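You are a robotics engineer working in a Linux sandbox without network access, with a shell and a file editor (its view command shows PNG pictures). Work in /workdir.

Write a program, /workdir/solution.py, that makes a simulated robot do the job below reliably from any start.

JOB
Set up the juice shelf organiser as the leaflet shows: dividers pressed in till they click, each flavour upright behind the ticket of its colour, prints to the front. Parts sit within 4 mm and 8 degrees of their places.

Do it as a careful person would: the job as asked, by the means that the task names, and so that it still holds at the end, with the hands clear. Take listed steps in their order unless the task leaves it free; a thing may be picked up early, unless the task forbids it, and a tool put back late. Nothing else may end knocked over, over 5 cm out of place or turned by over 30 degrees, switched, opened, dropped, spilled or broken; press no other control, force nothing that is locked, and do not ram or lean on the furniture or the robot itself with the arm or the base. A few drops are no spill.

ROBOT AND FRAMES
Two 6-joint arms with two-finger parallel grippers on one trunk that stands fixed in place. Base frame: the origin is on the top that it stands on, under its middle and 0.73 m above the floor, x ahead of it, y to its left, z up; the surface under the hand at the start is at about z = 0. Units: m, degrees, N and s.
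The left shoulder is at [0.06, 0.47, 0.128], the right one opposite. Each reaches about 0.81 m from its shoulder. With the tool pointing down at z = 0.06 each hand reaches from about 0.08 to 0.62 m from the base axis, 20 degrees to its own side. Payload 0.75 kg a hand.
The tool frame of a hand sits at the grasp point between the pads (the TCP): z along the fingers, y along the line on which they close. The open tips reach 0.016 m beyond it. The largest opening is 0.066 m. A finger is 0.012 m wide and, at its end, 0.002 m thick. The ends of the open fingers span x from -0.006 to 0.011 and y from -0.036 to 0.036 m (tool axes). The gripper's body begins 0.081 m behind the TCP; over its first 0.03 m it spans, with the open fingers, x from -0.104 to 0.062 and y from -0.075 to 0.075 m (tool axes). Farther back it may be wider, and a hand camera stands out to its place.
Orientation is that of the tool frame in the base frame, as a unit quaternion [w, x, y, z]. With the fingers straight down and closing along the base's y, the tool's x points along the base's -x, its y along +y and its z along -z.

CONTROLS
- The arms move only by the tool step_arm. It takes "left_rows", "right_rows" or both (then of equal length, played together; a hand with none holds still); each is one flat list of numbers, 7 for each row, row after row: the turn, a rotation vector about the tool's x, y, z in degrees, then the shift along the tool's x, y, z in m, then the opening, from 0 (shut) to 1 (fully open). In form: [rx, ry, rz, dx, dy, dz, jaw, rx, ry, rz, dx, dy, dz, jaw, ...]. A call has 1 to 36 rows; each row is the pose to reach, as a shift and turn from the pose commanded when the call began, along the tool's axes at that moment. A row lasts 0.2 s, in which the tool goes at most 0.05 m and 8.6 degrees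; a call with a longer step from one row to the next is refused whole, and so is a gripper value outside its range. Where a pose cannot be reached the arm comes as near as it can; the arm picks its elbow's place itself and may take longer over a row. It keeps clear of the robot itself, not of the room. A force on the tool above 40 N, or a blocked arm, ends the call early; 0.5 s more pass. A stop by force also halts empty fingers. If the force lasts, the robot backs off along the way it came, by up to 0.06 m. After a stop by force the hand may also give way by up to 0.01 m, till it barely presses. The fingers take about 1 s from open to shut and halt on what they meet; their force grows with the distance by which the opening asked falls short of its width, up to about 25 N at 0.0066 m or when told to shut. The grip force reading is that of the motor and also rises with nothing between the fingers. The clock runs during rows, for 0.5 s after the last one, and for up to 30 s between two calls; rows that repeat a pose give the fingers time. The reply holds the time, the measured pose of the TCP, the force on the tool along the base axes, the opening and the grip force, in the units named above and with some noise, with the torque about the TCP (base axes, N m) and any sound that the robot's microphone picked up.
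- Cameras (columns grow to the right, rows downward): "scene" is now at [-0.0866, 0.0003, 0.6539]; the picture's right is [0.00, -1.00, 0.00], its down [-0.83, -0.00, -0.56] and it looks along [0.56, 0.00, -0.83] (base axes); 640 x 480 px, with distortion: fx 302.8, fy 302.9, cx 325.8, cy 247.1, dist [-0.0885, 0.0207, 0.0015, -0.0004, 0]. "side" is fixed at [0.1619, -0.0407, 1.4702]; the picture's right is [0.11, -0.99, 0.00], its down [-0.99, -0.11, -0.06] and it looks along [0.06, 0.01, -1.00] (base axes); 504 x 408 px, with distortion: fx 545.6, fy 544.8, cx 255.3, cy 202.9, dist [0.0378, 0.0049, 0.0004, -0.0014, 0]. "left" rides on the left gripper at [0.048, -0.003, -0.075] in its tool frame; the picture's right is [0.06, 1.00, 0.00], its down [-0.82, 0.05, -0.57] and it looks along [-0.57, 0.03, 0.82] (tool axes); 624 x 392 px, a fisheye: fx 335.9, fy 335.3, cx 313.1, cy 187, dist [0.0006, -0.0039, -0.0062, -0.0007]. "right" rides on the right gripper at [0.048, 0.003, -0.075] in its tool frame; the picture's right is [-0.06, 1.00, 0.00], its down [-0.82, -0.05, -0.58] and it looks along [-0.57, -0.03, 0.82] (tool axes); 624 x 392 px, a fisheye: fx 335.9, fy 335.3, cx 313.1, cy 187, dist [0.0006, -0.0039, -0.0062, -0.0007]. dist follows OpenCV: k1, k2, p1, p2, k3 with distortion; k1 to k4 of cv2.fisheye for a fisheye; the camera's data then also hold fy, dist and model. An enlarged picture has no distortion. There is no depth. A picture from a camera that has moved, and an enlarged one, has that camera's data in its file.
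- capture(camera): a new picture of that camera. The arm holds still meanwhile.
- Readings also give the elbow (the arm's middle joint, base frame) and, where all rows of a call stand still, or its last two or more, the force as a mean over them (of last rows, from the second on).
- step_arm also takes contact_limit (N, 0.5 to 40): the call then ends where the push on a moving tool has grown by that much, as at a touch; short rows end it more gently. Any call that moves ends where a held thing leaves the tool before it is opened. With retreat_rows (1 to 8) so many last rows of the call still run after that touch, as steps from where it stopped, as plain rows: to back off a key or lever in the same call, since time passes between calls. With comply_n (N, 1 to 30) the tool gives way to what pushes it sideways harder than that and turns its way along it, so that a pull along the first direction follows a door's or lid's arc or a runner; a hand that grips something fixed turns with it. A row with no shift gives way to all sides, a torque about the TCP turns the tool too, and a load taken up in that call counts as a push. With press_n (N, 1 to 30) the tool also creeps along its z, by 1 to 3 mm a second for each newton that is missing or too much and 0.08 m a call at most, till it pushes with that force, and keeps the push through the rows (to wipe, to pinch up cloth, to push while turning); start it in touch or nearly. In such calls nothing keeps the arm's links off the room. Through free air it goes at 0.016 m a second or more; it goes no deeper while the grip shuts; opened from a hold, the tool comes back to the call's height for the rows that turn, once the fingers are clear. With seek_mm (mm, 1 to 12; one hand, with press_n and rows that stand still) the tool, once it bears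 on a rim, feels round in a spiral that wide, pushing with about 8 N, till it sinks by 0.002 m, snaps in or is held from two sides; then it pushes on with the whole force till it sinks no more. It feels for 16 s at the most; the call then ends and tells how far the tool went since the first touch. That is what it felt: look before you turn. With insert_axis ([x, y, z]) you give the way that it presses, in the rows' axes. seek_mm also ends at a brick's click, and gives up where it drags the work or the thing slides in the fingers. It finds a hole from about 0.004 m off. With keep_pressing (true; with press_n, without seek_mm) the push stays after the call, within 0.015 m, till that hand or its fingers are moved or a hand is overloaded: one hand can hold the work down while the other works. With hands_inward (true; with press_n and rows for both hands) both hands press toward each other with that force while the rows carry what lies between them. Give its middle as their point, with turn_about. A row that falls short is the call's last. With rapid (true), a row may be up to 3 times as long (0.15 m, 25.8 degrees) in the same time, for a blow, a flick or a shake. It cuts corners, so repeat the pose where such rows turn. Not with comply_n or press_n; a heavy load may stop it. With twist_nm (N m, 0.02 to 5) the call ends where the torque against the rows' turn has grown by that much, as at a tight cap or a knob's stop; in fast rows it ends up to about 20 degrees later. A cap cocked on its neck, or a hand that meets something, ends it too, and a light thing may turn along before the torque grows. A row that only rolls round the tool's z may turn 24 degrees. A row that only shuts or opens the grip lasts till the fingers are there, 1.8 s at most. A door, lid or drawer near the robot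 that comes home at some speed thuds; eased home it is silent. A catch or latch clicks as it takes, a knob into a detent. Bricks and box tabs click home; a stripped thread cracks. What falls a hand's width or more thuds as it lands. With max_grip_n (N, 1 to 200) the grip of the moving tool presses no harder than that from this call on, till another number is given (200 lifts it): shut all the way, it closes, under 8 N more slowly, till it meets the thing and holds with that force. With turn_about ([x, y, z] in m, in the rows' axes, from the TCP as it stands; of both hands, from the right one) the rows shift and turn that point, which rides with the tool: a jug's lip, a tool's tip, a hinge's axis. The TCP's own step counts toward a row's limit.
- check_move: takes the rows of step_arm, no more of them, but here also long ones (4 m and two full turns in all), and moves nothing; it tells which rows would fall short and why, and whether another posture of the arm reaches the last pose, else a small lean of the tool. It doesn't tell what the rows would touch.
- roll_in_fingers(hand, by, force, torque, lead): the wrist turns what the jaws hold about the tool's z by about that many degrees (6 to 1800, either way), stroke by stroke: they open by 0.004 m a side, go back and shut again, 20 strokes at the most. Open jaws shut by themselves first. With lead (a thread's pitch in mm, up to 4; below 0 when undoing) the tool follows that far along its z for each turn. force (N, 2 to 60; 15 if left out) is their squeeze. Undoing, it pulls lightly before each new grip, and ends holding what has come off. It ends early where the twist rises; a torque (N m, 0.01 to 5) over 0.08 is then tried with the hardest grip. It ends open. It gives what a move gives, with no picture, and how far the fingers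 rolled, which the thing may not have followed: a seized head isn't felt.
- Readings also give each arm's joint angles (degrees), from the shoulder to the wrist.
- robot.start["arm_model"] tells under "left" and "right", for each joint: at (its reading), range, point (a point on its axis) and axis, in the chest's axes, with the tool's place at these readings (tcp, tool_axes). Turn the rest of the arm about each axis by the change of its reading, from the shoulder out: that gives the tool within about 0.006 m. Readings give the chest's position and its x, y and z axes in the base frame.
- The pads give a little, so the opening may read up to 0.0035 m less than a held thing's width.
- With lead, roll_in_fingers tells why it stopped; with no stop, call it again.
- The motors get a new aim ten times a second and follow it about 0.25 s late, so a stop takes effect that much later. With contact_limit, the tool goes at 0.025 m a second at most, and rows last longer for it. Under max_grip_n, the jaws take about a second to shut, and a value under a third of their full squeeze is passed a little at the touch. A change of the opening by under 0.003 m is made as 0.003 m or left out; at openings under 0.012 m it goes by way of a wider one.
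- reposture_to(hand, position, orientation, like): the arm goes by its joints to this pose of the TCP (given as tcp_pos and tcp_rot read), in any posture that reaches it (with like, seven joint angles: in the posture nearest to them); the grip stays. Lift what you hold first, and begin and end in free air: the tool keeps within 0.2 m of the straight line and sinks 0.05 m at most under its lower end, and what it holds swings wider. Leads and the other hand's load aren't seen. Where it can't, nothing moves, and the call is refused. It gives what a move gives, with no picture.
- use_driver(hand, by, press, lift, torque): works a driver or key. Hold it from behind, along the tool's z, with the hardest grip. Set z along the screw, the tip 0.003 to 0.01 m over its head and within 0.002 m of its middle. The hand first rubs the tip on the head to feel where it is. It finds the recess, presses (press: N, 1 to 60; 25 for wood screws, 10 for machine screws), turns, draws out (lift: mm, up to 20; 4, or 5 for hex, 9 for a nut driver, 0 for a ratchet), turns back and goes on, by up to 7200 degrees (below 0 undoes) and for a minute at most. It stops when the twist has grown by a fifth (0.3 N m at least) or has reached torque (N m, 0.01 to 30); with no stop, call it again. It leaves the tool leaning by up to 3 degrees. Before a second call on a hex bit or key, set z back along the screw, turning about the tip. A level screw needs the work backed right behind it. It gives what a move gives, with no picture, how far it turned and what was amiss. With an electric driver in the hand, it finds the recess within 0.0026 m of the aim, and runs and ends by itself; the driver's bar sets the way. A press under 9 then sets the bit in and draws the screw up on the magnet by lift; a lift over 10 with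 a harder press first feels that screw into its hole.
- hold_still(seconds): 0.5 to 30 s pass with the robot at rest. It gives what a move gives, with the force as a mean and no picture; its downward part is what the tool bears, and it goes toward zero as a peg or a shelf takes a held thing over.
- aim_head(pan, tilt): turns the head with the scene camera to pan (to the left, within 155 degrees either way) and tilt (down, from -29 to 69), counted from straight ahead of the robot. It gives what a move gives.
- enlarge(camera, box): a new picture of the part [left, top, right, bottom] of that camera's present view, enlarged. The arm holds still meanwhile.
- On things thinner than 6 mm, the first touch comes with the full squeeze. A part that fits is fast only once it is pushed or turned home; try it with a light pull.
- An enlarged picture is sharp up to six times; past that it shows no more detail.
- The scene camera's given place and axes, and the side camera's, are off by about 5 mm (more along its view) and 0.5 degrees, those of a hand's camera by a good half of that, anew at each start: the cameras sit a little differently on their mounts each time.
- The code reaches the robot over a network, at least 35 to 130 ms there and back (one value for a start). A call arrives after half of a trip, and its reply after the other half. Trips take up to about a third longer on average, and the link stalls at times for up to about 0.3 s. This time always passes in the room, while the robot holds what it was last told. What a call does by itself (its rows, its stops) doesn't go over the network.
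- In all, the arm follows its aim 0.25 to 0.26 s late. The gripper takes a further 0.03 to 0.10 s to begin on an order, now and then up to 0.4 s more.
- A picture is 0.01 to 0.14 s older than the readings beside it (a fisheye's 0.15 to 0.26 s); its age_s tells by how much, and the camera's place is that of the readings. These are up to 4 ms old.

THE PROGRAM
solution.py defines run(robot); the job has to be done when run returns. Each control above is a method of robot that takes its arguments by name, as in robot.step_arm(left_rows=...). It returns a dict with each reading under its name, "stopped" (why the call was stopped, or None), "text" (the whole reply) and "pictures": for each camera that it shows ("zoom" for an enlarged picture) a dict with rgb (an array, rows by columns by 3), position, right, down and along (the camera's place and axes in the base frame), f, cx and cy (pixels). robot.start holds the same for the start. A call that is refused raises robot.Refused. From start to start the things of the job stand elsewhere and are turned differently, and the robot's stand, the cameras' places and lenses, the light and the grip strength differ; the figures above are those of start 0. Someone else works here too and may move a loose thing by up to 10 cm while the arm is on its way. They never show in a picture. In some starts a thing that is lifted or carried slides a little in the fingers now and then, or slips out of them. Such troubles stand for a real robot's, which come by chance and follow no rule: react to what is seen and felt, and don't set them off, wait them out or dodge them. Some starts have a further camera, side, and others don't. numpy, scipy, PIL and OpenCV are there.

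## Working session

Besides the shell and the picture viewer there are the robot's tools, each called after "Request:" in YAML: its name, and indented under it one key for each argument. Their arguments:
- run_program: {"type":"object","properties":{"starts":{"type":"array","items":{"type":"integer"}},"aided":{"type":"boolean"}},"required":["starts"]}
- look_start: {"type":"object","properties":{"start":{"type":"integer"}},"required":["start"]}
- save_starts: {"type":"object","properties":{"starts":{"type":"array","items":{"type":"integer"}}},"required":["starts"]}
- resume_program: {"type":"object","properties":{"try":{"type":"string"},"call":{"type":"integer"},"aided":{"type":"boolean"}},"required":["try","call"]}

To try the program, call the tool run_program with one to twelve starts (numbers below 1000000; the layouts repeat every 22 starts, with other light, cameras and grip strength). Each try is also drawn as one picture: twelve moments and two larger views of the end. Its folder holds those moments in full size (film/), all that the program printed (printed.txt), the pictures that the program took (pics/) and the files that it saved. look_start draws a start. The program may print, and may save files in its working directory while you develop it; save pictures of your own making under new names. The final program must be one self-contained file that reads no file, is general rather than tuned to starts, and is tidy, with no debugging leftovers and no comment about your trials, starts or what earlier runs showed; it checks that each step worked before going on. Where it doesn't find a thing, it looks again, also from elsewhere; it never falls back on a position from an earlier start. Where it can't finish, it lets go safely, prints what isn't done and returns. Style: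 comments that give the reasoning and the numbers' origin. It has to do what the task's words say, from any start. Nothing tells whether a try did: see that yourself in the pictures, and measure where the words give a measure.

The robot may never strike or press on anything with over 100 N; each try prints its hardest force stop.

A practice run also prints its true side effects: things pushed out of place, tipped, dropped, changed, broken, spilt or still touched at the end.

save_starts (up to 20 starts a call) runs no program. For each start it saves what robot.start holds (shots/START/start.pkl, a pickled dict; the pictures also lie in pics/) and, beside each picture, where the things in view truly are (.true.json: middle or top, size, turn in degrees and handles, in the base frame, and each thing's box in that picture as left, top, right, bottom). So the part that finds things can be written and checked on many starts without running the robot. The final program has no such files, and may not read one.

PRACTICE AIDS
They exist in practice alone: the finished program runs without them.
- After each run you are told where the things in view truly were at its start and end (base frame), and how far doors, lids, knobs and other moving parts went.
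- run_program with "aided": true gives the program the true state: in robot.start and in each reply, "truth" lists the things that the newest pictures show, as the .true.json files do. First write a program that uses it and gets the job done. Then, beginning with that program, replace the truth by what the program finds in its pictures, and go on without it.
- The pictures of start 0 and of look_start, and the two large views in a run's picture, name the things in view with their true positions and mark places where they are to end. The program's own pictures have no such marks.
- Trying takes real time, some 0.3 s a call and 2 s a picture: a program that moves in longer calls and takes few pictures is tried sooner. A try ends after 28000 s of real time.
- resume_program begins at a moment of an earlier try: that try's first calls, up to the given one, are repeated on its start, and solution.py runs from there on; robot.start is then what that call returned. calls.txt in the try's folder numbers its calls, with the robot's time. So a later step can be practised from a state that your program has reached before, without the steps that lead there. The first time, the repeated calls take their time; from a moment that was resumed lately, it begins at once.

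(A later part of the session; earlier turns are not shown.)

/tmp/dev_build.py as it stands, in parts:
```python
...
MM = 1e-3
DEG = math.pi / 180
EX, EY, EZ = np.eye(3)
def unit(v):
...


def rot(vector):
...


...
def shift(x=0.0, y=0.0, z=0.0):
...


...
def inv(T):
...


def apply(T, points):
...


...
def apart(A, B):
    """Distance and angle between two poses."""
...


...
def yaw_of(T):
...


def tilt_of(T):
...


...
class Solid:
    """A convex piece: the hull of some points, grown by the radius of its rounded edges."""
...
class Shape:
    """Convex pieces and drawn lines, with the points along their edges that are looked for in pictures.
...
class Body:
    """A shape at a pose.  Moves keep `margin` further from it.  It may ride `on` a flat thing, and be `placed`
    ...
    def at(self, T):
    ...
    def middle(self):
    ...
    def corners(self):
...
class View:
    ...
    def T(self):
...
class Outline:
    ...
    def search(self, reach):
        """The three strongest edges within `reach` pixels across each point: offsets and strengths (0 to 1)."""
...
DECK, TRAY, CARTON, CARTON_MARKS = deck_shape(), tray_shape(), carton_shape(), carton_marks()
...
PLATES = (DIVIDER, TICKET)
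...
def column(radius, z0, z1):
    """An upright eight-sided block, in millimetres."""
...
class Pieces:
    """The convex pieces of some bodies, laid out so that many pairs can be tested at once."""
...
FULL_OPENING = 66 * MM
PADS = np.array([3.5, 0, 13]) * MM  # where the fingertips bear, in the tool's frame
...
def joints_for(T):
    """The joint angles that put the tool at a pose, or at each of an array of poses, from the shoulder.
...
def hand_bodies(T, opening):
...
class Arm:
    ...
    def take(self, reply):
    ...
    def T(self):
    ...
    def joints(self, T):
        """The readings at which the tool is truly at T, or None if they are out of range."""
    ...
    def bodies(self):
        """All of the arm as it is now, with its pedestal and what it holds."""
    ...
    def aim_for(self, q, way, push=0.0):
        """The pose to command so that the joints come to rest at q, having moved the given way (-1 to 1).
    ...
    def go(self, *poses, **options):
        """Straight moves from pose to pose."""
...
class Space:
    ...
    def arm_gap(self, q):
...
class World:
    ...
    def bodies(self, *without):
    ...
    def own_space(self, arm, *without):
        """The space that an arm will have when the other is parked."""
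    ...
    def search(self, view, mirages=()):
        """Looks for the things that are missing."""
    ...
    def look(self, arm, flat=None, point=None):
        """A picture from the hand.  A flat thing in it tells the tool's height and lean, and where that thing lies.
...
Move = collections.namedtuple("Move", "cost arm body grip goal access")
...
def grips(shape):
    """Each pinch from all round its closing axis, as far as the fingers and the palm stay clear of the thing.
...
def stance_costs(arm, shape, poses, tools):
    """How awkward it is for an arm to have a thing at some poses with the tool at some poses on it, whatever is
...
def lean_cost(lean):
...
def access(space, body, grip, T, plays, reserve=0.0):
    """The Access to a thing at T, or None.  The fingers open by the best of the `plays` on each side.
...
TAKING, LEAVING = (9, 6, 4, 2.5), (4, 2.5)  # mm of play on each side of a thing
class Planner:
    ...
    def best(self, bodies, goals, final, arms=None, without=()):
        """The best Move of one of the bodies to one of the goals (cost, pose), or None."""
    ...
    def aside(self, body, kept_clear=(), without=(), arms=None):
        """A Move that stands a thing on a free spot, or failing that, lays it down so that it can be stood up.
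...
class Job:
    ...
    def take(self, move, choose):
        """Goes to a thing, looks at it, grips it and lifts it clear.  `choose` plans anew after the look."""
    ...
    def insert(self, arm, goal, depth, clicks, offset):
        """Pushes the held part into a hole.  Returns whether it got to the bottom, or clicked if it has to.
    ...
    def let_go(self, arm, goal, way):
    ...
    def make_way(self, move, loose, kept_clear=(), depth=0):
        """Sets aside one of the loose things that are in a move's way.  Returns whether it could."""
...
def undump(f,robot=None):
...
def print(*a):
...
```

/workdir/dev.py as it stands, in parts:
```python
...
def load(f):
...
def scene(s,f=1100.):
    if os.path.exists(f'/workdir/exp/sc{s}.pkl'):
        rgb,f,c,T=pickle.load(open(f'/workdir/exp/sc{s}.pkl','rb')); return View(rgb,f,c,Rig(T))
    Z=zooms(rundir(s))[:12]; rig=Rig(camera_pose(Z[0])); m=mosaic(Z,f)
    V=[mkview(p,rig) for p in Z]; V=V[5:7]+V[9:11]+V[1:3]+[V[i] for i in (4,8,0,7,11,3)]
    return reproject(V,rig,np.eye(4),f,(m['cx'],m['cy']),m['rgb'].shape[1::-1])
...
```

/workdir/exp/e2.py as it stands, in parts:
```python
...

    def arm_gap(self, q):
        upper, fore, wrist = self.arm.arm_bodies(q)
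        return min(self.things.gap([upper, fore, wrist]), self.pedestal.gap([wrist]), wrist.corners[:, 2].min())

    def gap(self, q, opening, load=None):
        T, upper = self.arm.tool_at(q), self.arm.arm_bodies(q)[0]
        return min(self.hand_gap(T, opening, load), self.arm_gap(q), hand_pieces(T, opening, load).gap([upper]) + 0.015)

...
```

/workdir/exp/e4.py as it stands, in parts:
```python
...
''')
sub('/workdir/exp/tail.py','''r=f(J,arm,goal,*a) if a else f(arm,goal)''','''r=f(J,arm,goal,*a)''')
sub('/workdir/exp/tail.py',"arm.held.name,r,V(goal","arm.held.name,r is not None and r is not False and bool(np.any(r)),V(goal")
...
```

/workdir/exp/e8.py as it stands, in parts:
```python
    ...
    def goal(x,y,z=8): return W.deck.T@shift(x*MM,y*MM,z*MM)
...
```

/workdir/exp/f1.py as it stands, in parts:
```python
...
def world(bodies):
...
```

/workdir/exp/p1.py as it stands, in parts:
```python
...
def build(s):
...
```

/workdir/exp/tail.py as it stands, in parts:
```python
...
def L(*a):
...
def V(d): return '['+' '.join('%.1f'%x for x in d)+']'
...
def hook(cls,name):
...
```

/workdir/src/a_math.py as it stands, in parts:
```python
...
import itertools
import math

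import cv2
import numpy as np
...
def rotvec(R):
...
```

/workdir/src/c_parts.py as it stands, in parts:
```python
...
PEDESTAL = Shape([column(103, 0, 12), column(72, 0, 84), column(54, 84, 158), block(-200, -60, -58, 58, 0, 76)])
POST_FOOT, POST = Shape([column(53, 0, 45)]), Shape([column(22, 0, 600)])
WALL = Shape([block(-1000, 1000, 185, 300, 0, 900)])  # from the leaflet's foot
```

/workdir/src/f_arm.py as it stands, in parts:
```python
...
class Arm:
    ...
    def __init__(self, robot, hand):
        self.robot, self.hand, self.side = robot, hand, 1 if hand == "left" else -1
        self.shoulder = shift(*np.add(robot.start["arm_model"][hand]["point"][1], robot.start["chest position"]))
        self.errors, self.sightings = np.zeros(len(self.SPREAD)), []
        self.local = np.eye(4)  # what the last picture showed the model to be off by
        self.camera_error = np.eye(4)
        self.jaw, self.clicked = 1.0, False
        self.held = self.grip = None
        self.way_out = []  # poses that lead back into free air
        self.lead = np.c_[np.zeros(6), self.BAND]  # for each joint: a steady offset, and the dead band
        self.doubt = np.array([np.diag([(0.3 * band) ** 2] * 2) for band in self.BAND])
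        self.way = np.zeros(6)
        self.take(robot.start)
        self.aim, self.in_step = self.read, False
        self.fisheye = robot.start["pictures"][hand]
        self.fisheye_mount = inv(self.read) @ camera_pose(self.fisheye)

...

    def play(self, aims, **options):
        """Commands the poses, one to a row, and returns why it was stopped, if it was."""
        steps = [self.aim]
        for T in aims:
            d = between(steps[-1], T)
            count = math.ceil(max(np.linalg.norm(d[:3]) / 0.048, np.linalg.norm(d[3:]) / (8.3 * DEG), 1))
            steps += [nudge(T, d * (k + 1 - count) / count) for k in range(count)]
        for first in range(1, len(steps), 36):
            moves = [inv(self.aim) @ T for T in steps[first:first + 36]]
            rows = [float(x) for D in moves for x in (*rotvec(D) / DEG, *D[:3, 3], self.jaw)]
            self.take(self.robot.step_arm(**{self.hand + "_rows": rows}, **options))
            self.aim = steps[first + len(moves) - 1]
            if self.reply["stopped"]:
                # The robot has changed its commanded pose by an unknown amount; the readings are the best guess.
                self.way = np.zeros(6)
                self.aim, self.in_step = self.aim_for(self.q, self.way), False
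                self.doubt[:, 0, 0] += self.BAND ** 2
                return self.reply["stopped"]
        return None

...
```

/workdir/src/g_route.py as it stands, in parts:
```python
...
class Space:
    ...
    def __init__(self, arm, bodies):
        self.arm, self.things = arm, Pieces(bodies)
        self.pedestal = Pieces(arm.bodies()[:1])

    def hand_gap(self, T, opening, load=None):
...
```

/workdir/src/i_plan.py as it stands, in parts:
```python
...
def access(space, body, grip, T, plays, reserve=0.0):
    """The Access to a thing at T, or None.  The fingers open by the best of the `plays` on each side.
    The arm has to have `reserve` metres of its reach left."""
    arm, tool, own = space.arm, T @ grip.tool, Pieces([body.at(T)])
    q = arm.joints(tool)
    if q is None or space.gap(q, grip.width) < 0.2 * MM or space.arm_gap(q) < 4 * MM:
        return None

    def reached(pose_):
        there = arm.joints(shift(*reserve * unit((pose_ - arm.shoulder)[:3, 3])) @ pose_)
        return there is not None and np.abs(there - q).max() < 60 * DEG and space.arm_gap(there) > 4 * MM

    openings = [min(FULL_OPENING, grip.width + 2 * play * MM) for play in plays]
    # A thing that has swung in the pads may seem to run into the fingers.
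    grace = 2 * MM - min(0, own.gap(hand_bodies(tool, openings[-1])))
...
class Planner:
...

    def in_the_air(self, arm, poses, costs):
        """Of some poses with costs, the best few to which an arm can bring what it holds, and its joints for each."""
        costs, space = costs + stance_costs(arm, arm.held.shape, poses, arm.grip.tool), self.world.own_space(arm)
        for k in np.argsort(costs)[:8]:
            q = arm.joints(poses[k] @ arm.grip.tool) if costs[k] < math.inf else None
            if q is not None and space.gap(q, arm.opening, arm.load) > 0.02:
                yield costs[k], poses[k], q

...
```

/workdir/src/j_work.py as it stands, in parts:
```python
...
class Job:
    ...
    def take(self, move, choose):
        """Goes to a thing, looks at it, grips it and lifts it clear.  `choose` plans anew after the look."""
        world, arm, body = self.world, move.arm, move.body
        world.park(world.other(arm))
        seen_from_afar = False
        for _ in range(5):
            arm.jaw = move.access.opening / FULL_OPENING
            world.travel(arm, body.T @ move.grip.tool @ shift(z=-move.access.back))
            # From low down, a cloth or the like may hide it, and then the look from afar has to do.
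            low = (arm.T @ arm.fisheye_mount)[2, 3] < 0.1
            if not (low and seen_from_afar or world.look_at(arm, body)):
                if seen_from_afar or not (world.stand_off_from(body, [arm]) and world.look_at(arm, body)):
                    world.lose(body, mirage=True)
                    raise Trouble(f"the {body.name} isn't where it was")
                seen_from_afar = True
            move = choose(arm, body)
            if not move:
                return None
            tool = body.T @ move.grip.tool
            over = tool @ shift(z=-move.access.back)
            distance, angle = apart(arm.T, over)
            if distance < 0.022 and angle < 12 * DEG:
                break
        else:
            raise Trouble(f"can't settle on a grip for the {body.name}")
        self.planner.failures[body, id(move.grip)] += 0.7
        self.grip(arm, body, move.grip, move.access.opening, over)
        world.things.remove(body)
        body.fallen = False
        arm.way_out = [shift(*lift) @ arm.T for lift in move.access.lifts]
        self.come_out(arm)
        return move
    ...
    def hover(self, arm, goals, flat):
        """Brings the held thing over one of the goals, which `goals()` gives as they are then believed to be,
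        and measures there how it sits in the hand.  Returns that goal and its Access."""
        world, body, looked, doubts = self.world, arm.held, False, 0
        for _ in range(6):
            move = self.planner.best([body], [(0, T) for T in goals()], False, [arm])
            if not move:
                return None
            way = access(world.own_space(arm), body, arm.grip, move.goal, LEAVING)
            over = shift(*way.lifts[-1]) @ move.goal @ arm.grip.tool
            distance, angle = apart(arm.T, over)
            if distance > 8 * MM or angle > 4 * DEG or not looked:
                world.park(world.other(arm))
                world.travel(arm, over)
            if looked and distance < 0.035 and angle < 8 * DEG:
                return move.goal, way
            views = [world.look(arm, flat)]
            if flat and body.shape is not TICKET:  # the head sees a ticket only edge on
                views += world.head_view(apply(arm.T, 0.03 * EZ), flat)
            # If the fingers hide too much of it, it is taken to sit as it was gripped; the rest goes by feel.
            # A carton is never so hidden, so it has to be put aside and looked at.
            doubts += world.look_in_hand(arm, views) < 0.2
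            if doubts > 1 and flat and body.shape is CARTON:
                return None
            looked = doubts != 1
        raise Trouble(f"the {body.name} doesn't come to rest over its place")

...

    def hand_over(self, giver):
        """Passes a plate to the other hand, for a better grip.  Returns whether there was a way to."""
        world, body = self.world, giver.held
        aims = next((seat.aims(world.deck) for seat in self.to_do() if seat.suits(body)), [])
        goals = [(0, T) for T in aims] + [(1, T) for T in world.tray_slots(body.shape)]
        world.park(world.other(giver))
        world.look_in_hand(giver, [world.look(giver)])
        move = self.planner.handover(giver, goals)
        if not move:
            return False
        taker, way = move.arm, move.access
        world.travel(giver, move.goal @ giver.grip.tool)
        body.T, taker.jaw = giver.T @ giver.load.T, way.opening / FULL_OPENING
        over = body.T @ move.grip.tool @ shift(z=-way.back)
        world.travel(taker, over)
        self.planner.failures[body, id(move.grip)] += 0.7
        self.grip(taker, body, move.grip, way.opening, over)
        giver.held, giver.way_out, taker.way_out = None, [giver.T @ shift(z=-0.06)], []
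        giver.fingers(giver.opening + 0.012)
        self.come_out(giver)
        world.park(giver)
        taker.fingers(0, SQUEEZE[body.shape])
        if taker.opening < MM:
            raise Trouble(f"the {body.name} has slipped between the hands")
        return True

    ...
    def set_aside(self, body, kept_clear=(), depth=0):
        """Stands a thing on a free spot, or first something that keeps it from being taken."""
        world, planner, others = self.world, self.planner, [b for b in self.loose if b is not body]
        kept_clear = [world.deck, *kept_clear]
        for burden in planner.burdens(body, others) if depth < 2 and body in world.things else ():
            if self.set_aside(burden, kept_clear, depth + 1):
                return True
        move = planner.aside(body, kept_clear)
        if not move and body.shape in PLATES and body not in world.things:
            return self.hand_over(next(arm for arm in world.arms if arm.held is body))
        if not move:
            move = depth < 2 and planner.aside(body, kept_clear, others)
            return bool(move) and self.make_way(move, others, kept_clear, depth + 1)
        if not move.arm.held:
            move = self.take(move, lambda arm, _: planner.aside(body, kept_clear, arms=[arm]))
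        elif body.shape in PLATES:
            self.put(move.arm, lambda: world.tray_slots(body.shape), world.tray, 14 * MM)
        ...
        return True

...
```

```bash
cd /workdir; cat > exp/e41.py <<'E'
import sys; sys.path.insert(0,'/workdir/exp'); from ed import *
sub('c_parts',"""POST_FOOT, POST =""","""# The robot's controller keeps each hand out of this dome over the arm's base, as check_move tells.
GUARD = Shape([column(112, 0, 90), Solid(np.vstack([column(112, 0, 90).core[1::2], 0.233 * EZ]))])
POST_FOOT, POST =""")
sub('g_route',"""        self.pedestal = Pieces(arm.bodies()[:1])
""","""        self.pedestal, self.guard = Pieces(arm.bodies()[:1]), Pieces([Body(GUARD, shift(*arm.shoulder[:2, 3]))])
""")
sub('g_route',"""        return min(self.things.gap([upper, fore, wrist]), self.pedestal.gap([wrist]), wrist.corners[:, 2].min())
""","""        gap = min(self.things.gap([upper, fore, wrist]), self.pedestal.gap([wrist]), wrist.corners[:, 2].min())
        if q[2] > 100 * DEG:  # with a straighter elbow the hand is far from the guard, which goes by the commanded pose
            gap = min(gap, self.guard.gap(hand_bodies(self.arm.aim_for(q, 0), 55 * MM)))
        return gap
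""")
E
python3 exp/e41.py; cat > exp/s10.py <<'E'
from dev import *
import collections
J=undump('/workdir/runs/034_start45/snap/503.pkl',None); W=J.world; P=J.planner
b=[b for b in W.things if b.shape is CARTON and tilt_of(b.T)>20*DEG][0]; arm=W.arms[1]
print(b.middle/MM,b.T[:3,2],b.T[2,:3])
sp=W.own_space(arm,b); G=grips(CARTON)
for cc in (1,0):
  c=stance_costs(arm,CARTON if cc else Shape(CARTON.solids),b.T,np.array([g.tool for g in G]))
  ok=[g for g,k in zip(G,c) if k<math.inf and access(sp,b,g,b.T,TAKING)]
  print(arm.hand,'stance ok',(c<math.inf).sum(),'access ok',len(ok))
  d=collections.defaultdict(list)
  for g in ok: d[(tuple(np.round(apply(g.tool,PADS)/MM)),round(g.width/MM))].append((round(math.degrees(math.acos(np.clip(-g.tool[2,2],-1,1)))),round(math.degrees(math.acos(-(b.T@g.tool)[2,2])))))
  for k,v in d.items(): print('   ',[int(x) for x in k[0]],k[1],sorted(set(v)))
m=P.aside(b,[W.deck]); print(m and (m.cost,m.goal[:3,3],tilt_of(m.goal)/DEG))
S,B=pickle.load(open('/tmp/B.pkl','rb')); print(np.sort([joints_for(inv(S)@T)[2]/DEG for T in B[0]])[:5])
E
./py exp/s10.py
```

```text
[ 135.97 -344.32   23.86] [-0.96  0.28  0.02] [ 1.   -0.01  0.02]
right stance ok 58 access ok 0
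right stance ok 107 access ok 7
    [0, 0, 22] 37 [(110, 21), (120, 31), (130, 41), (140, 51), (150, 61)]
None
[122.86 133.17 133.26 134.11 134.48]
```

```bash
cd /workdir; cat > exp/e42.py <<'E'
import sys; sys.path.insert(0,'/workdir/exp'); from ed import *
sub('i_plan',"""    def in_the_air(self, arm, poses, costs):
""","""    def pull(self, body, arms=None):
        \"\"\"A Move that pulls a lying carton out by one end, for when the hand can't get at its middle, or None.
        That end is raised by 12 mm, to clear the board's edge, and the other end trails.\"\"\"
        moves, up = [], 12 * MM * EZ
        for arm in arms or self.world.arms:
            space = self.world.own_space(arm, body)
            for grip in grips(CARTON):
                tool = body.T @ grip.tool
                end, lean = (apply(tool, PADS) - body.middle) * [1, 1, 0], math.acos(min(1, max(0, -tool[2, 2])))
                way = np.linalg.norm(end) > 0.03 and lean < 55 * DEG and access(space, body, grip, body.T, TAKING)
                for angle in (0, -25, 25) if way else ():
                    step = rot(EZ * angle * DEG) @ unit(end) * 0.06
                    path = [shift(*up + step * share) @ body.T for share in (0.3, 0.65, 1)]
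                    if space.things.gap([body.at(T) for T in path]) > 0 and all(access(space, body, grip, T, TAKING) for T in path):
                        # A grip well clear of the guard, and one that the hand is turned for, will last through the next look.
                        cost = (way.cost + lean_cost(lean) + abs(angle) / 80 + self.failures[body, id(grip)] -
                                40 * space.arm_gap(arm.joints(tool)) + min(0.5, apart(arm.T, tool)[1]))
                        moves.append(Move(cost, arm, body, grip, shift(*step) @ body.T, way._replace(lifts=[up, up + step])))
        return min(moves, key=lambda move: move.cost, default=None)

    def in_the_air(self, arm, poses, costs):
""")
sub('j_work',"""            move = depth < 2 and planner.aside(body, kept_clear, others)
            return bool(move) and self.make_way(move, others, kept_clear, depth + 1)
""","""            move = depth < 2 and planner.aside(body, kept_clear, others)
            return bool(move) and self.make_way(move, others, kept_clear, depth + 1) or self.pull_out(body)
""")
sub('j_work',"""    def hand_over(self, giver):
""","""    def pull_out(self, body):
        \"\"\"Pulls a lying carton out of a tight place.  Returns whether there was a way to.\"\"\"
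        planned = body.shape is CARTON and body in self.world.things and self.planner.pull(body)
        move = planned and self.take(planned, lambda arm, _: self.planner.pull(body, [arm]))
        if move:
            move.arm.go(move.goal @ move.arm.grip.tool, speed=0.02, free=False)
            self.let_go(move.arm, move.goal, move.access)
        return bool(planned)

    def hand_over(self, giver):
""")
E
python3 exp/e42.py; cat >> exp/s10.py <<'E'
import time; t=time.time(); m=P.pull(b); print(time.time()-t, m and (m.cost,m.goal[:3,3]-b.T[:3,3],m.access,apply(m.grip.tool,PADS),(b.T@m.grip.tool)[:3,2]))
b.T=m.goal; m=P.aside(b,[W.deck]); print(m and (m.cost,m.goal[:3,3],tilt_of(m.goal)/DEG))
if not m:
    m=P.pull(b); b.T=m.goal; m=P.aside(b,[W.deck]); print(m and (m.cost,m.goal[:3,3],tilt_of(m.goal)/DEG))
print(W.board.T[:3,3],yaw_of(W.board.T)/DEG)
E
./py exp/s10.py | tail -5; sed -n 1,60p exp/p1.py | cut -c1-200
```

```text
None
[122.86 133.17 133.26 134.11 134.48]
0.6400356292724609 (np.float64(0.34354773402891203), array([ 0.06, -0.02,  0.  ]), Access(opening=0.055, back=np.float64(0.045), lifts=[array([0.  , 0.  , 0.01]), array([ 0.06, -0.02,  0.01])], cost=0.0), array([0.  , 0.  , 0.02]), array([-0.63,  0.18, -0.75]))
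(np.float64(2.5778725511537792), array([ 0.2 , -0.28,  0.02]), 90.0)
[ 0.37 -0.28  0.  ] 90.12472988793486
# offline: kinematic dry run of the whole job
from dev import *
F=pickle.load(open('exp/flat.pkl','rb')); LO=pickle.load(open('exp/loose.pkl','rb'))
def build(s):
    W=World.__new__(World); W.arms=parked()
    W.fixed=[Body(POST_FOOT,np.eye(4),margin=5*MM),Body(POST, shift(x=6 * MM) @ turn(EY, -12 * DEG), margin=8 * MM)]
    W.deck,W.tray,W.board,W.leaflet=(Body(sh,T,n) for sh,T,n in zip((DECK,TRAY,BOARD,LEAFLET),F[s][1:],('deck','tray','board','leaflet')))
    W.leaflet.margin=3*MM; W.fixed.append(Body(WALL,level_part(W.leaflet.T),margin=.01)); W.things=[]; [a.sightings.append(0) for a in W.arms]; W.ghosts=[]; W.mirages=[]; W.missing=[]; W.lanes=FLAVOUR
    for b in stock_on(W.tray.T): W.add(b)
    for b,n in zip(W.things[4:],('guava','orange','litchi')): b.tint=n; b.name=n+' ticket'
    for t,T in LO[s]: W.add(Body(STOP if t=='stop' else CARTON,T if T[0,3]<.66 and (s,t,T[0,3]>.53)!=(12,'stop',True) else flat_pose(.15,.2,0,0),t,t))
    return W
log=[]
import builtins
def print(*a,**k):
    if a and str(a[0]).startswith('Looking'): log.append('<'+a[0][15:]+'>')
    else: builtins.print(*a,**k)
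import dev; dev.print=print
def follow(self,*legs,**k): self.q=legs[-1][-1]
def fingers(self,o,n=0): self.jaw=o/FULL_OPENING; self.opening=self.opening if self.held and not o else o
Arm.follow=follow; Arm.fingers=fingers; Arm.reposture=lambda s,q:None
World.look=lambda *a,**k:None; World.look_at=lambda *a:True; World.head_view=lambda *a:[]; World.look_in_hand=lambda *a:1.0; World.survey=lambda s:[s.park(a) for a in s.arms]
def grip(self,arm,body,g,opening,over):
    arm.go(over,body.T@g.tool); arm.opening=g.width; arm.jaw=0; arm.held,arm.grip=body,g
    log.append(f"{arm.hand[0]}:{body.name[:4]}{180-tilt_of(arm.T)/DEG:.0f}")
def lower(self,arm,goal,*a):
    arm.go(goal@arm.grip.tool); log[-1]+=f">{180-tilt_of(arm.T)/DEG:.0f}"+('' if self.world.deck and level_at(goal[:3,3],[self.world.deck]) else '*'); return goal if len(a)==1 else True
def check(self,seat,body,arm=None): seat.part=body; body.placed=True
Job.grip=grip; Job.insert=Job.set_down=lower; Job.check=check
_sa=Job.set_aside
def set_aside(self,body,kept_clear=(),depth=0):
    log.append(f"[{sys._getframe(2 if sys._getframe(1).f_code.co_name=='<genexpr>' else 1).f_code.co_name[:4]}{sys._getframe(1).f_lineno} {body.name[:4]} {body.middle[0]:.2f},{body.middle[1]:.2f}]")
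    if len(log)>42 or time.time()-t0>100: raise StopIteration
    return _sa(self,body,kept_clear,depth)
Job.set_aside=set_aside
ST=[]
_rt=Space.route; _tl=Space.toll; NT=[0]
def toll(*a): NT[0]+=1; return _tl(*a)
def route(self,a,b,o,l=None):
    t=time.time(); NT[0]=0; r=_rt(self,a,b,o,l); t=time.time()-t
    if r:
        P=filled_in([a]+[q for leg in r for q in leg],1*DEG); g=min(self.gap(q,o,l) for q in P)
        ST.append((t,NT[0],len(r),g/MM,min(self.gap(q,o,l) for q in (a,b))/MM))
    else: ST.append((t,NT[0],0,99,99))
    return r
Space.route=route; Space.toll=toll
for s in map(int,sys.argv[1:]):
    ST.clear(); log.clear(); t0=time.time(); W=build(s); J=Job(W)
    try: J.work((Trouble,))
    except (StopIteration,RuntimeError): pass
    A=np.array(ST); print('   routes %d time %.0f max %.1f tolls %.1f legs %.1f tight'%(len(A),A[:,0].sum(),A[:,0].max(),A[:,1].mean(),A[:,2].mean()),[(round(a[3]),round(a[4])) for a in ST if a[3]<9.5
    print(s,'left',len(J.to_do()),'%.0fs'%(time.time()-t0),'deck %.0f y %.0f tray %.2f'%(yaw_of(W.deck.T)/DEG,W.deck.T[1,3]/MM,W.tray.T[1,3]),' '.join(l for l in log if not(l[0] in 'lr' and l[-1]!='*'
```

```bash
cd /workdir; (./py exp/p1.py 0 1 2 3 4 5 6 7 8 9 10 > /tmp/a.txt 2>&1 &  ./py exp/p1.py 11 12 13 14 15 16 17 18 19 20 21 > /tmp/b.txt 2>&1; wait); cat /tmp/a.txt /tmp/b.txt | grep -v "^   routes" | cut -c1-260
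```

```text
0 left 0 20s deck 180 y -0 tray 0.35 r:deck0 [fill392 stop 0.44,0.16] l:stop20>70*
1 left 0 33s deck -180 y 40 tray 0.35 l:deck0 [fill392 stop 0.47,0.16] l:stop20>70* [fill392 guav 0.14,-0.10] r:guav28>60* [fill392 oran 0.14,-0.34] r:oran30 [fill392 oran 0.19,-0.36] r:oran10>10* [fill392 oran 0.14,-0.28] r:oran20>70*
2 left 0 16s deck 0 y 40 tray 0.36 l:deck0
3 left 0 23s deck 180 y -0 tray 0.25 r:deck0 [fill392 stop 0.54,0.27] l:stop11>10* l:stop40>50 [fill392 oran 0.32,-0.41] r:oran48>40*
4 left 0 24s deck 180 y 0 tray 0.30 l:deck0 r:stop40>50 [fill392 litc 0.09,-0.27] r:litc49>40* [fill392 oran 0.46,-0.12] r:oran10>10* [fill392 oran 0.41,-0.12] r:oran30>60*
5 left 0 19s deck 180 y -0 tray 0.27 r:deck0 [fill392 guav 0.40,-0.40] r:guav30>60* [fill392 litc 0.41,-0.55] r:litc33>60*
6 left 8 10s deck 0 y 40 tray 0.39 l:deck0 l:stop51>40 <no way to take the litchi ticket> <no way to take the litchi ticket> <no way to take the litchi ticket> <no way to take the litchi ticket> <no way to take the litchi ticket> <no way to take the litchi tic
7 left 0 23s deck 180 y -0 tray 0.35 [brin410 litc 0.39,-0.07] l:litc39>50* r:deck0 [fill392 stop 0.46,0.55] l:stop30>60* [fill392 guav 0.54,-0.49] r:guav20>70*
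8 left 0 25s deck -180 y 0 tray 0.35 l:deck0 [make358 stop 0.47,0.31] l:stop10>20* [fill392 guav 0.15,-0.25] r:guav30>60* [fill392 oran 0.13,-0.33] r:oran31>30* [fill392 oran 0.13,-0.28] r:oran50>40*
9 left 0 32s deck 0 y 40 tray 0.30 [brin410 stop 0.30,0.14] l:stop35>50* l:deck0 [fill392 stop 0.25,0.29] l:stop20>20* [fill392 stop 0.39,0.11] r:stop40>50* [fill392 guav 0.54,-0.27] r:guav30>30* [fill392 guav 0.38,-0.34] r:guav40>50*
10 left 0 32s deck -180 y 0 tray 0.28 [brin410 oran 0.27,-0.16] r:oran49>40* [brin410 stop 0.39,0.08] r:stop43>70* l:deck0 [fill392 guav 0.59,-0.35] r:guav10>10* [fill392 guav 0.43,-0.35] r:guav50>40* [fill392 litc 0.50,-0.14] r:litc19>70*
11 left 0 24s deck 180 y 0 tray 0.30 l:deck0 [fill392 stop 0.50,0.20] l:stop10>10* l:stop40>50 [fill392 guav 0.29,-0.56] r:guav45>40*
12 left 0 18s deck 180 y 0 tray 0.37 l:deck0 [fill392 guav 0.31,-0.44] r:guav49>40*
13 left 0 17s deck 0 y 40 tray 0.38 l:deck0
14 left 0 24s deck 180 y -0 tray 0.27 r:deck0 [make358 stop 0.34,0.23] l:stop21>50* [make358 stop 0.45,0.23] l:stop32>30* [fill392 guav 0.47,-0.51] r:guav31>60* [fill392 litc 0.20,-0.59] r:litc49>40*
15 left 0 21s deck 0 y 40 tray 0.35 [brin410 guav 0.24,-0.07] l:guav29>50* l:deck0 [make358 stop 0.43,0.31] l:stop23>40*
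16 left 0 23s deck 180 y -0 tray 0.38 r:deck0 [fill392 guav 0.54,-0.50] r:guav50>40* [fill392 oran 0.14,-0.34] r:oran39 [fill392 oran 0.10,-0.30] r:oran39>50*
17 left 0 18s deck -180 y 0 tray 0.36 l:deck0 [fill392 litc 0.13,-0.15] r:litc49>40*
18 left 0 23s deck 0 y 40 tray 0.32 [brin410 oran 0.39,-0.07] l:oran50>40* l:deck0 [make358 stop 0.40,0.29] l:stop6>20* l:stop41>50 [fill392 guav 0.16,-0.19] r:guav40>50*
19 left 0 19s deck 180 y -0 tray 0.36 r:deck0 [fill392 stop 0.47,0.19] l:stop31>60* [fill392 litc 0.28,-0.49] r:litc39>50*
20 left 0 16s deck 180 y 0 tray 0.31 l:deck0 r:stop40>50
21 left 0 25s deck -180 y 0 tray 0.38 l:deck0 [fill392 stop 0.55,0.34] l:stop31>60* [fill392 guav 0.43,-0.48] r:guav48>40* [fill392 litc 0.52,-0.06] r:litc21>20* [fill392 litc 0.43,-0.23] r:litc50>40*
```

```bash
cd /workdir; cat > exp/s11.py <<'E'
src=open('/workdir/exp/p1.py').read().split('for s in map(int')[0]
exec(src)
for s in range(22):
    W=build(s); arm=W.arms[0]; out=[]
    for b in W.things:
        r=math.dist(b.middle[:2],arm.shoulder[:2,3])
        if r<.2 and b.shape in PLATES:
            sp=W.own_space(arm,b); ok=[];best=[]
            for g in grips(b.shape):
                if not g.final: continue
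                q=arm.joints(b.T@g.tool)
                if q is None: continue
                gg=sp.guard.gap(hand_bodies(arm.aim_for(q,0),55*MM))/MM; g2=sp.guard.gap(hand_bodies(arm.aim_for(q,0),22*MM))/MM
                if sp.gap(q,g.width)>-1 : best.append((round(gg),round(g2),round(180-tilt_of(b.T@g.tool)/DEG),bool(access(sp,b,g,b.T,TAKING))))
            out.append((b.name,round(r/MM),sorted(best)[::-1][:5]))
    if out: print(s,out)
E
./py exp/s11.py; grep "grip left .* ticket" runs/025_start28/log.txt
```

```text
4 [('litchi ticket', 181, [(30, 30, 50, True), (30, 30, 50, False), (30, 30, 40, True), (30, 30, 40, False), (28, 30, 30, True)])]
6 [('litchi ticket', 166, [(15, 28, 50, False), (12, 21, 50, True), (9, 22, 40, False), (7, 18, 40, True), (6, 18, 30, True)])]
9 [('litchi ticket', 181, [(30, 30, 50, True), (30, 30, 50, False), (30, 30, 40, True), (30, 30, 40, False), (29, 30, 30, True)])]
11 [('litchi ticket', 181, [(30, 30, 50, True), (30, 30, 50, False), (30, 30, 40, True), (30, 30, 40, False), (28, 30, 30, True)])]
13 [('litchi ticket', 180, [(25, 30, 50, False), (19, 30, 50, True), (19, 30, 40, False), (17, 30, 40, True), (15, 30, 30, True)])]
20 [('litchi ticket', 172, [(30, 30, 50, True), (30, 30, 50, False), (26, 30, 40, False), (25, 30, 40, True), (23, 30, 30, True)])]
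21 [('litchi ticket', 199, [(30, 30, 40, True), (30, 30, 40, False), (30, 30, 10, True), (30, 30, 10, True), (30, 30, 10, True)])]
305 654 grip left guava ticket [258.7 284.5 31.1] at [0.0 0.0 32.0] w 4 lean 0 open 22
328 709 grip left litchi ticket [231.1 432.0 30.9] at [0.0 0.0 32.0] w 4 lean 0 open 22
352 766 grip left orange ticket [245.1 358.3 31.0] at [0.0 0.0 32.0] w 4 lean 0 open 22
```

```bash
cd /workdir; sed -i 's/sorted(best)\[::-1\]\[:5\]/sorted(best,key=lambda b:b[2])[:6]/; s/r<.2 and/r<.175 and/' exp/s11.py; ./py exp/s11.py; grep -h "grip " runs/0[23]*/log.txt | grep -v PRINT | python3 -c "
import sys,re,math
R=[]
for l in sys.stdin:
    m=re.search(r'grip (left|right) (.*?) \[(\S+) (\S+) (\S+)\] at .* w (\d+) lean (\d+) open (\d+)',l)
    if m:
        r=math.hypot(float(m[3])-60,float(m[4])-(470 if m[1]=='left' else -470))
        if r<200: R.append((round(r),m[2][-6:],m[5],m[7],m[8]))
print(sorted(R))"
```

```text
6 [('litchi ticket', 166, [(-2, 5, 0, False), (-3, 2, 0, False), (-1, 12, 10, False), (-5, -1, 10, False), (-3, 7, 10, False), (-7, -4, 10, False)])]
20 [('litchi ticket', 172, [(8, 17, 0, True), (2, 10, 0, False), (13, 24, 10, True), (0, 6, 10, False), (7, 18, 10, True), (-6, -3, 10, False)])]
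[(145, 'carton', '22.5', '31', '55'), (148, 'carton', '23.2', '30', '55'), (151, 'carton', '20.4', '22', '55'), (159, 'carton', '58.6', '0', '64'), (160, 'carton', '21.4', '50', '55'), (161, 'carton', '58.7', '10', '64'), (168, 'carton', '17.0', '40', '64'), (170, 'ticket', '31.0', '0', '22'), (171, 'ticket', '30.9', '0', '22'), (171, 'ticket', '30.9', '0', '22'), (171, 'ticket', '30.9', '0', '22'), (172, 'carton', '60.1', '10', '64'), (173, 'ticket', '30.9', '0', '22'), (175, 'ticket', '30.9', '0', '22'), (176, 'ticket', '30.9', '0', '22'), (179, 'ticket', '31.0', '0', '22'), (190, 'carton', '66.9', '2', '64'), (191, 'ticket', '31.0', '0', '22'), (195, 'ticket', '30.8', '0', '22'), (196, 'carton', '59.9', '10', '64')]
```

```bash
cd /workdir; cat > exp/e43.py <<'E'
import sys; sys.path.insert(0,'/workdir/exp'); from ed import *
sub('c_parts',"GUARD = Shape([column(112, 0, 90), Solid(np.vstack([column(112, 0, 90).core[1::2], 0.233 * EZ]))])","GUARD = Shape([column(110, 0, 90), Solid(np.vstack([column(110, 0, 90).core[1::2], 0.23 * EZ]))])")
sub('g_route',"def arm_gap(self, q):","def arm_gap(self, q, opening):")
sub('g_route',"self.arm.aim_for(q, 0), 55 * MM)","self.arm.aim_for(q, 0), opening)")
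sub('g_route',"self.arm_gap(q), hand_pieces","self.arm_gap(q, opening), hand_pieces")
sub('i_plan',"""    q = arm.joints(tool)
    if q is None or space.gap(q, grip.width) < 0.2 * MM or space.arm_gap(q) < 4 * MM:
""","""    q, openings = arm.joints(tool), [min(FULL_OPENING, grip.width + 2 * play * MM) for play in plays]
    if q is None or space.gap(q, grip.width) < 0.2 * MM or space.arm_gap(q, openings[0]) < 4 * MM:
""")
sub('i_plan',"""space.arm_gap(there) > 4 * MM

    openings = [min(FULL_OPENING, grip.width + 2 * play * MM) for play in plays]
""","""space.arm_gap(there, openings[0]) > 4 * MM

""")
sub('i_plan',"space.arm_gap(arm.joints(tool))","space.arm_gap(arm.joints(tool), way.opening)")
E
python3 exp/e43.py; grep -n "arm_gap" src/*.py exp/tail.py exp/hooks.py | cut -c1-140; (./py exp/p1.py 1 6 8 20 > /tmp/a.txt 2>&1 &  ./py exp/p1.py 16 14 4 13 > /tmp/b.txt 2>&1; wait); cat /tmp/a.txt /tmp/b.txt | grep -v "^   routes" | cut -c1-260
```

```text
src/g_route.py:23:    def arm_gap(self, q, opening):
src/g_route.py:32:        return min(self.hand_gap(T, opening, load), self.arm_gap(q, opening), hand_pieces(T, opening, load).gap([upper]) +
src/i_plan.py:87:    if q is None or space.gap(q, grip.width) < 0.2 * MM or space.arm_gap(q, openings[0]) < 4 * MM:
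src/i_plan.py:92:        return there is not None and np.abs(there - q).max() < 60 * DEG and space.arm_gap(there, openings[0]) > 4 * MM
src/i_plan.py:245:                                40 * space.arm_gap(arm.joints(tool), way.opening) + min(0.5, apart(arm.T, tool)[1]))
1 left 0 29s deck -180 y 40 tray 0.35 l:deck0 [fill392 stop 0.47,0.16] l:stop20>70* [fill392 guav 0.14,-0.10] r:guav28>60* [fill392 oran 0.14,-0.34] r:oran50>50* [fill392 oran 0.14,-0.28] r:oran50>40*
6 left 0 24s deck 0 y 40 tray 0.39 l:deck0 l:stop51>40 [fill392 guav 0.46,-0.06] r:guav10>10* [fill392 guav 0.44,-0.22] r:guav50>40* [fill392 litc 0.37,-0.49] r:litc46>40*
8 left 0 25s deck -180 y 0 tray 0.35 l:deck0 [make358 stop 0.47,0.31] l:stop10>20* [fill392 guav 0.15,-0.25] r:guav30>60* [fill392 oran 0.13,-0.33] r:oran21>20* [fill392 oran 0.13,-0.28] r:oran40>50*
20 left 0 15s deck 180 y 0 tray 0.31 l:deck0 r:stop40>50
16 left 0 20s deck 180 y -0 tray 0.38 r:deck0 [fill392 guav 0.54,-0.50] r:guav50>40* [fill392 oran 0.14,-0.34] r:oran69>20*
14 left 0 25s deck 180 y -0 tray 0.27 r:deck0 [make358 stop 0.34,0.23] l:stop21>50* [make358 stop 0.45,0.23] l:stop32>30* [fill392 guav 0.47,-0.51] r:guav31>60* [fill392 litc 0.20,-0.59] r:litc49>40*
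4 left 0 24s deck 180 y 0 tray 0.30 l:deck0 r:stop40>50 [fill392 litc 0.09,-0.27] r:litc49>40* [fill392 oran 0.46,-0.12] r:oran10>10* [fill392 oran 0.41,-0.12] r:oran30>60*
13 left 0 15s deck 0 y 40 tray 0.38 l:deck0
```

```bash
cd /workdir; cat > exp/e44.py <<'E'
import sys; sys.path.insert(0,'/workdir/exp'); from ed import *
sub('f_arm',"""            moves = [inv(self.aim) @ T for T in steps[first:first + 36]]
            rows = [float(x) for D in moves for x in (*rotvec(D) / DEG, *D[:3, 3], self.jaw)]
            self.take(self.robot.step_arm(**{self.hand + "_rows": rows}, **options))
            self.aim = steps[first + len(moves) - 1]
""","""            self.take(self.robot.step_arm(**self.rows(steps[first:first + 36]), **options))
            self.aim = steps[first:first + 36][-1]
""")
sub('f_arm',"""    def play(self, aims, **options):
""","""    def rows(self, aims):
        moves = [inv(self.aim) @ T for T in aims]
        return {self.hand + "_rows": [float(x) for D in moves for x in (*rotvec(D) / DEG, *D[:3, 3], self.jaw)]}

    def is_barred(self, T):
        \"\"\"Asks whether the robot's guard keeps the tool from T, in which case that is taken to be wider.\"\"\"
        answer = self.robot.check_move(**self.rows([self.aim_for(self.joints(T), 0)]))["text"]
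        barred = any(float(short) > 2 * MM for short in re.findall(r"robot's body; short by ([0-9.]+) m", answer))
        self.guard.margin += 5 * MM * barred
        return barred

    def play(self, aims, **options):
""")
sub('f_arm',"""        self.errors, self.sightings = np.zeros(len(self.SPREAD)), []
""","""        self.guard = Body(GUARD, shift(*self.shoulder[:2, 3]))
        self.errors, self.sightings = np.zeros(len(self.SPREAD)), []
""")
sub('g_route',"Pieces([Body(GUARD, shift(*arm.shoulder[:2, 3]))])","Pieces([arm.guard])")
sub('j_work',"""            if distance < 0.022 and angle < 12 * DEG:
                break
""","""            if distance < 0.022 and angle < 12 * DEG and not arm.is_barred(tool):
                break
""")
sub('j_work',"""        for _ in range(5):
            arm.jaw = move""","""        for _ in range(6):
            arm.jaw = move""")
sub('a_math',"import math\n","import math\nimport re\n")
E
python3 exp/e44.py; sed -n 1,25p src/a_math.py; grep -n "def parked" -A12 dev.py exp/hooks.py | cut -c1-200; grep -n "def undump" -A12 exp/hooks.py dev.py | cut -c1-200
```

```text
import collections
import copy
import contextlib
import functools
import itertools
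import math
import re

import cv2
import numpy as np
from scipy.optimize import least_squares
from scipy.sparse.csgraph import dijkstra
from scipy.spatial import ConvexHull
from scipy.spatial.transform import Rotation

# ------------------------------------------------------------------ poses
# A pose is a 4 x 4 matrix.  Lengths are metres and angles radians, unless a name says otherwise.

MM = 1e-3
DEG = math.pi / 180
EX, EY, EZ = np.eye(3)


def unit(v):
    v = np.asarray(v, float)
dev.py:95:def parked():
dev.py-96-    A=[Arm(FakeRobot(),h) for h in ('left','right')]
dev.py-97-    for a in A: a.q=a.joints(down(.27,.48*a.side,.28))
dev.py-98-    return A
dev.py-99-exec(open('/workdir/exp/hooks.py').read())
dev.py-100-def first_view(run):
dev.py-101-    Z=zooms(run)[:12]; rig=Rig(camera_pose(Z[0])); return reproject([mkview(p,rig) for p in Z],rig,np.eye(4),1100,(1100,660),(2200,1210))
exp/hooks.py:16:def undump(f,robot=None):
exp/hooks.py-17-    u=Upk(open(f,'rb')); u.robot=robot; return u.load()
exp/hooks.py-18-def overlay(view,bodies,others,s=1.0):
exp/hooks.py-19-    im=cv2.resize((255*(view.rgb/255.)**.6).astype(np.uint8)[:,:,::-1].copy(),None,fx=s,fy=s,interpolation=cv2.INTER_CUBIC)
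exp/hooks.py-20-    for b in bodies:
exp/hooks.py-21-        l=Outline(view,b,others,gap=4,most=3000)
exp/hooks.py-22-        if len(l):
exp/hooks.py-23-            for uv,k in zip(l.uv,l.met()): cv2.circle(im,tuple(int(round(x*16)) for x in ((uv+.5)*s-.5)),14,(0,255,0) if k>.4 else (0,0,255),-1,cv2.LINE_AA,4)
exp/hooks.py-24-    return im
```

```bash
cd /workdir; sed -i 's/^Arm.follow=follow;/Arm.is_barred=lambda s,T:False; Arm.follow=follow;/' exp/p1.py exp/p2.py; python3 - <<'E'
p='/workdir/exp/hooks.py'; s=open(p).read()
s=s.replace("u.robot=robot; return u.load()","u.robot=robot; o=u.load()\n    for a in getattr(getattr(o,'world',None),'arms',[]):\n        if not hasattr(a,'guard'): a.guard=Body(GUARD,shift(*a.shoulder[:2,3]))\n    return o")
open(p,'w').write(s)
open('/workdir/exp/tail.py','a').write('''@hook(Arm,'is_barred')
def _(f,arm,T):
    r=f(arm,T)
    if r: L('BARRED',arm.hand,V(T[:3,3]/MM),arm.guard.margin/MM)
    return r
@hook(Job,'pull_out')
def _(f,J,body):
    r=f(J,body); L('PULL',body.name,r); return r
''')
E
cat ev; ./py exp/p1.py 1 | tail -1 | cut -c1-100; ./mk 7000
```

```text
#!/bin/sh
# ./ev RUN : notable events
grep -e PRINT -e 'survey missing \[.[a-z]' -e ' check' -e 'lower.*False' -e DROPPED -e handover -e show -e ' search' -e STOPPED -e REFUSED -e Error -e 'heard: [^s]' /workdir/runs/$1/log.txt | grep -v 'check.*True 0.0' | sed 's/Looking again//; s/ yaw.*//; s/PRINT //; s/ carton//; s/ deg / /; s/ [0-9]*\.[0-9]\]/]/g' | awk '{k=$3$4$5$6$7; c[k]++; if(c[k]<=2 || $3=="check") {$2=""; print}}' | cut -c1-120
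1 left 0 29s deck -180 y 40 tray 0.35 l:deck0 [fill392 stop 0.47,0.16] l:stop20>70* [fill392 guav 0.
```

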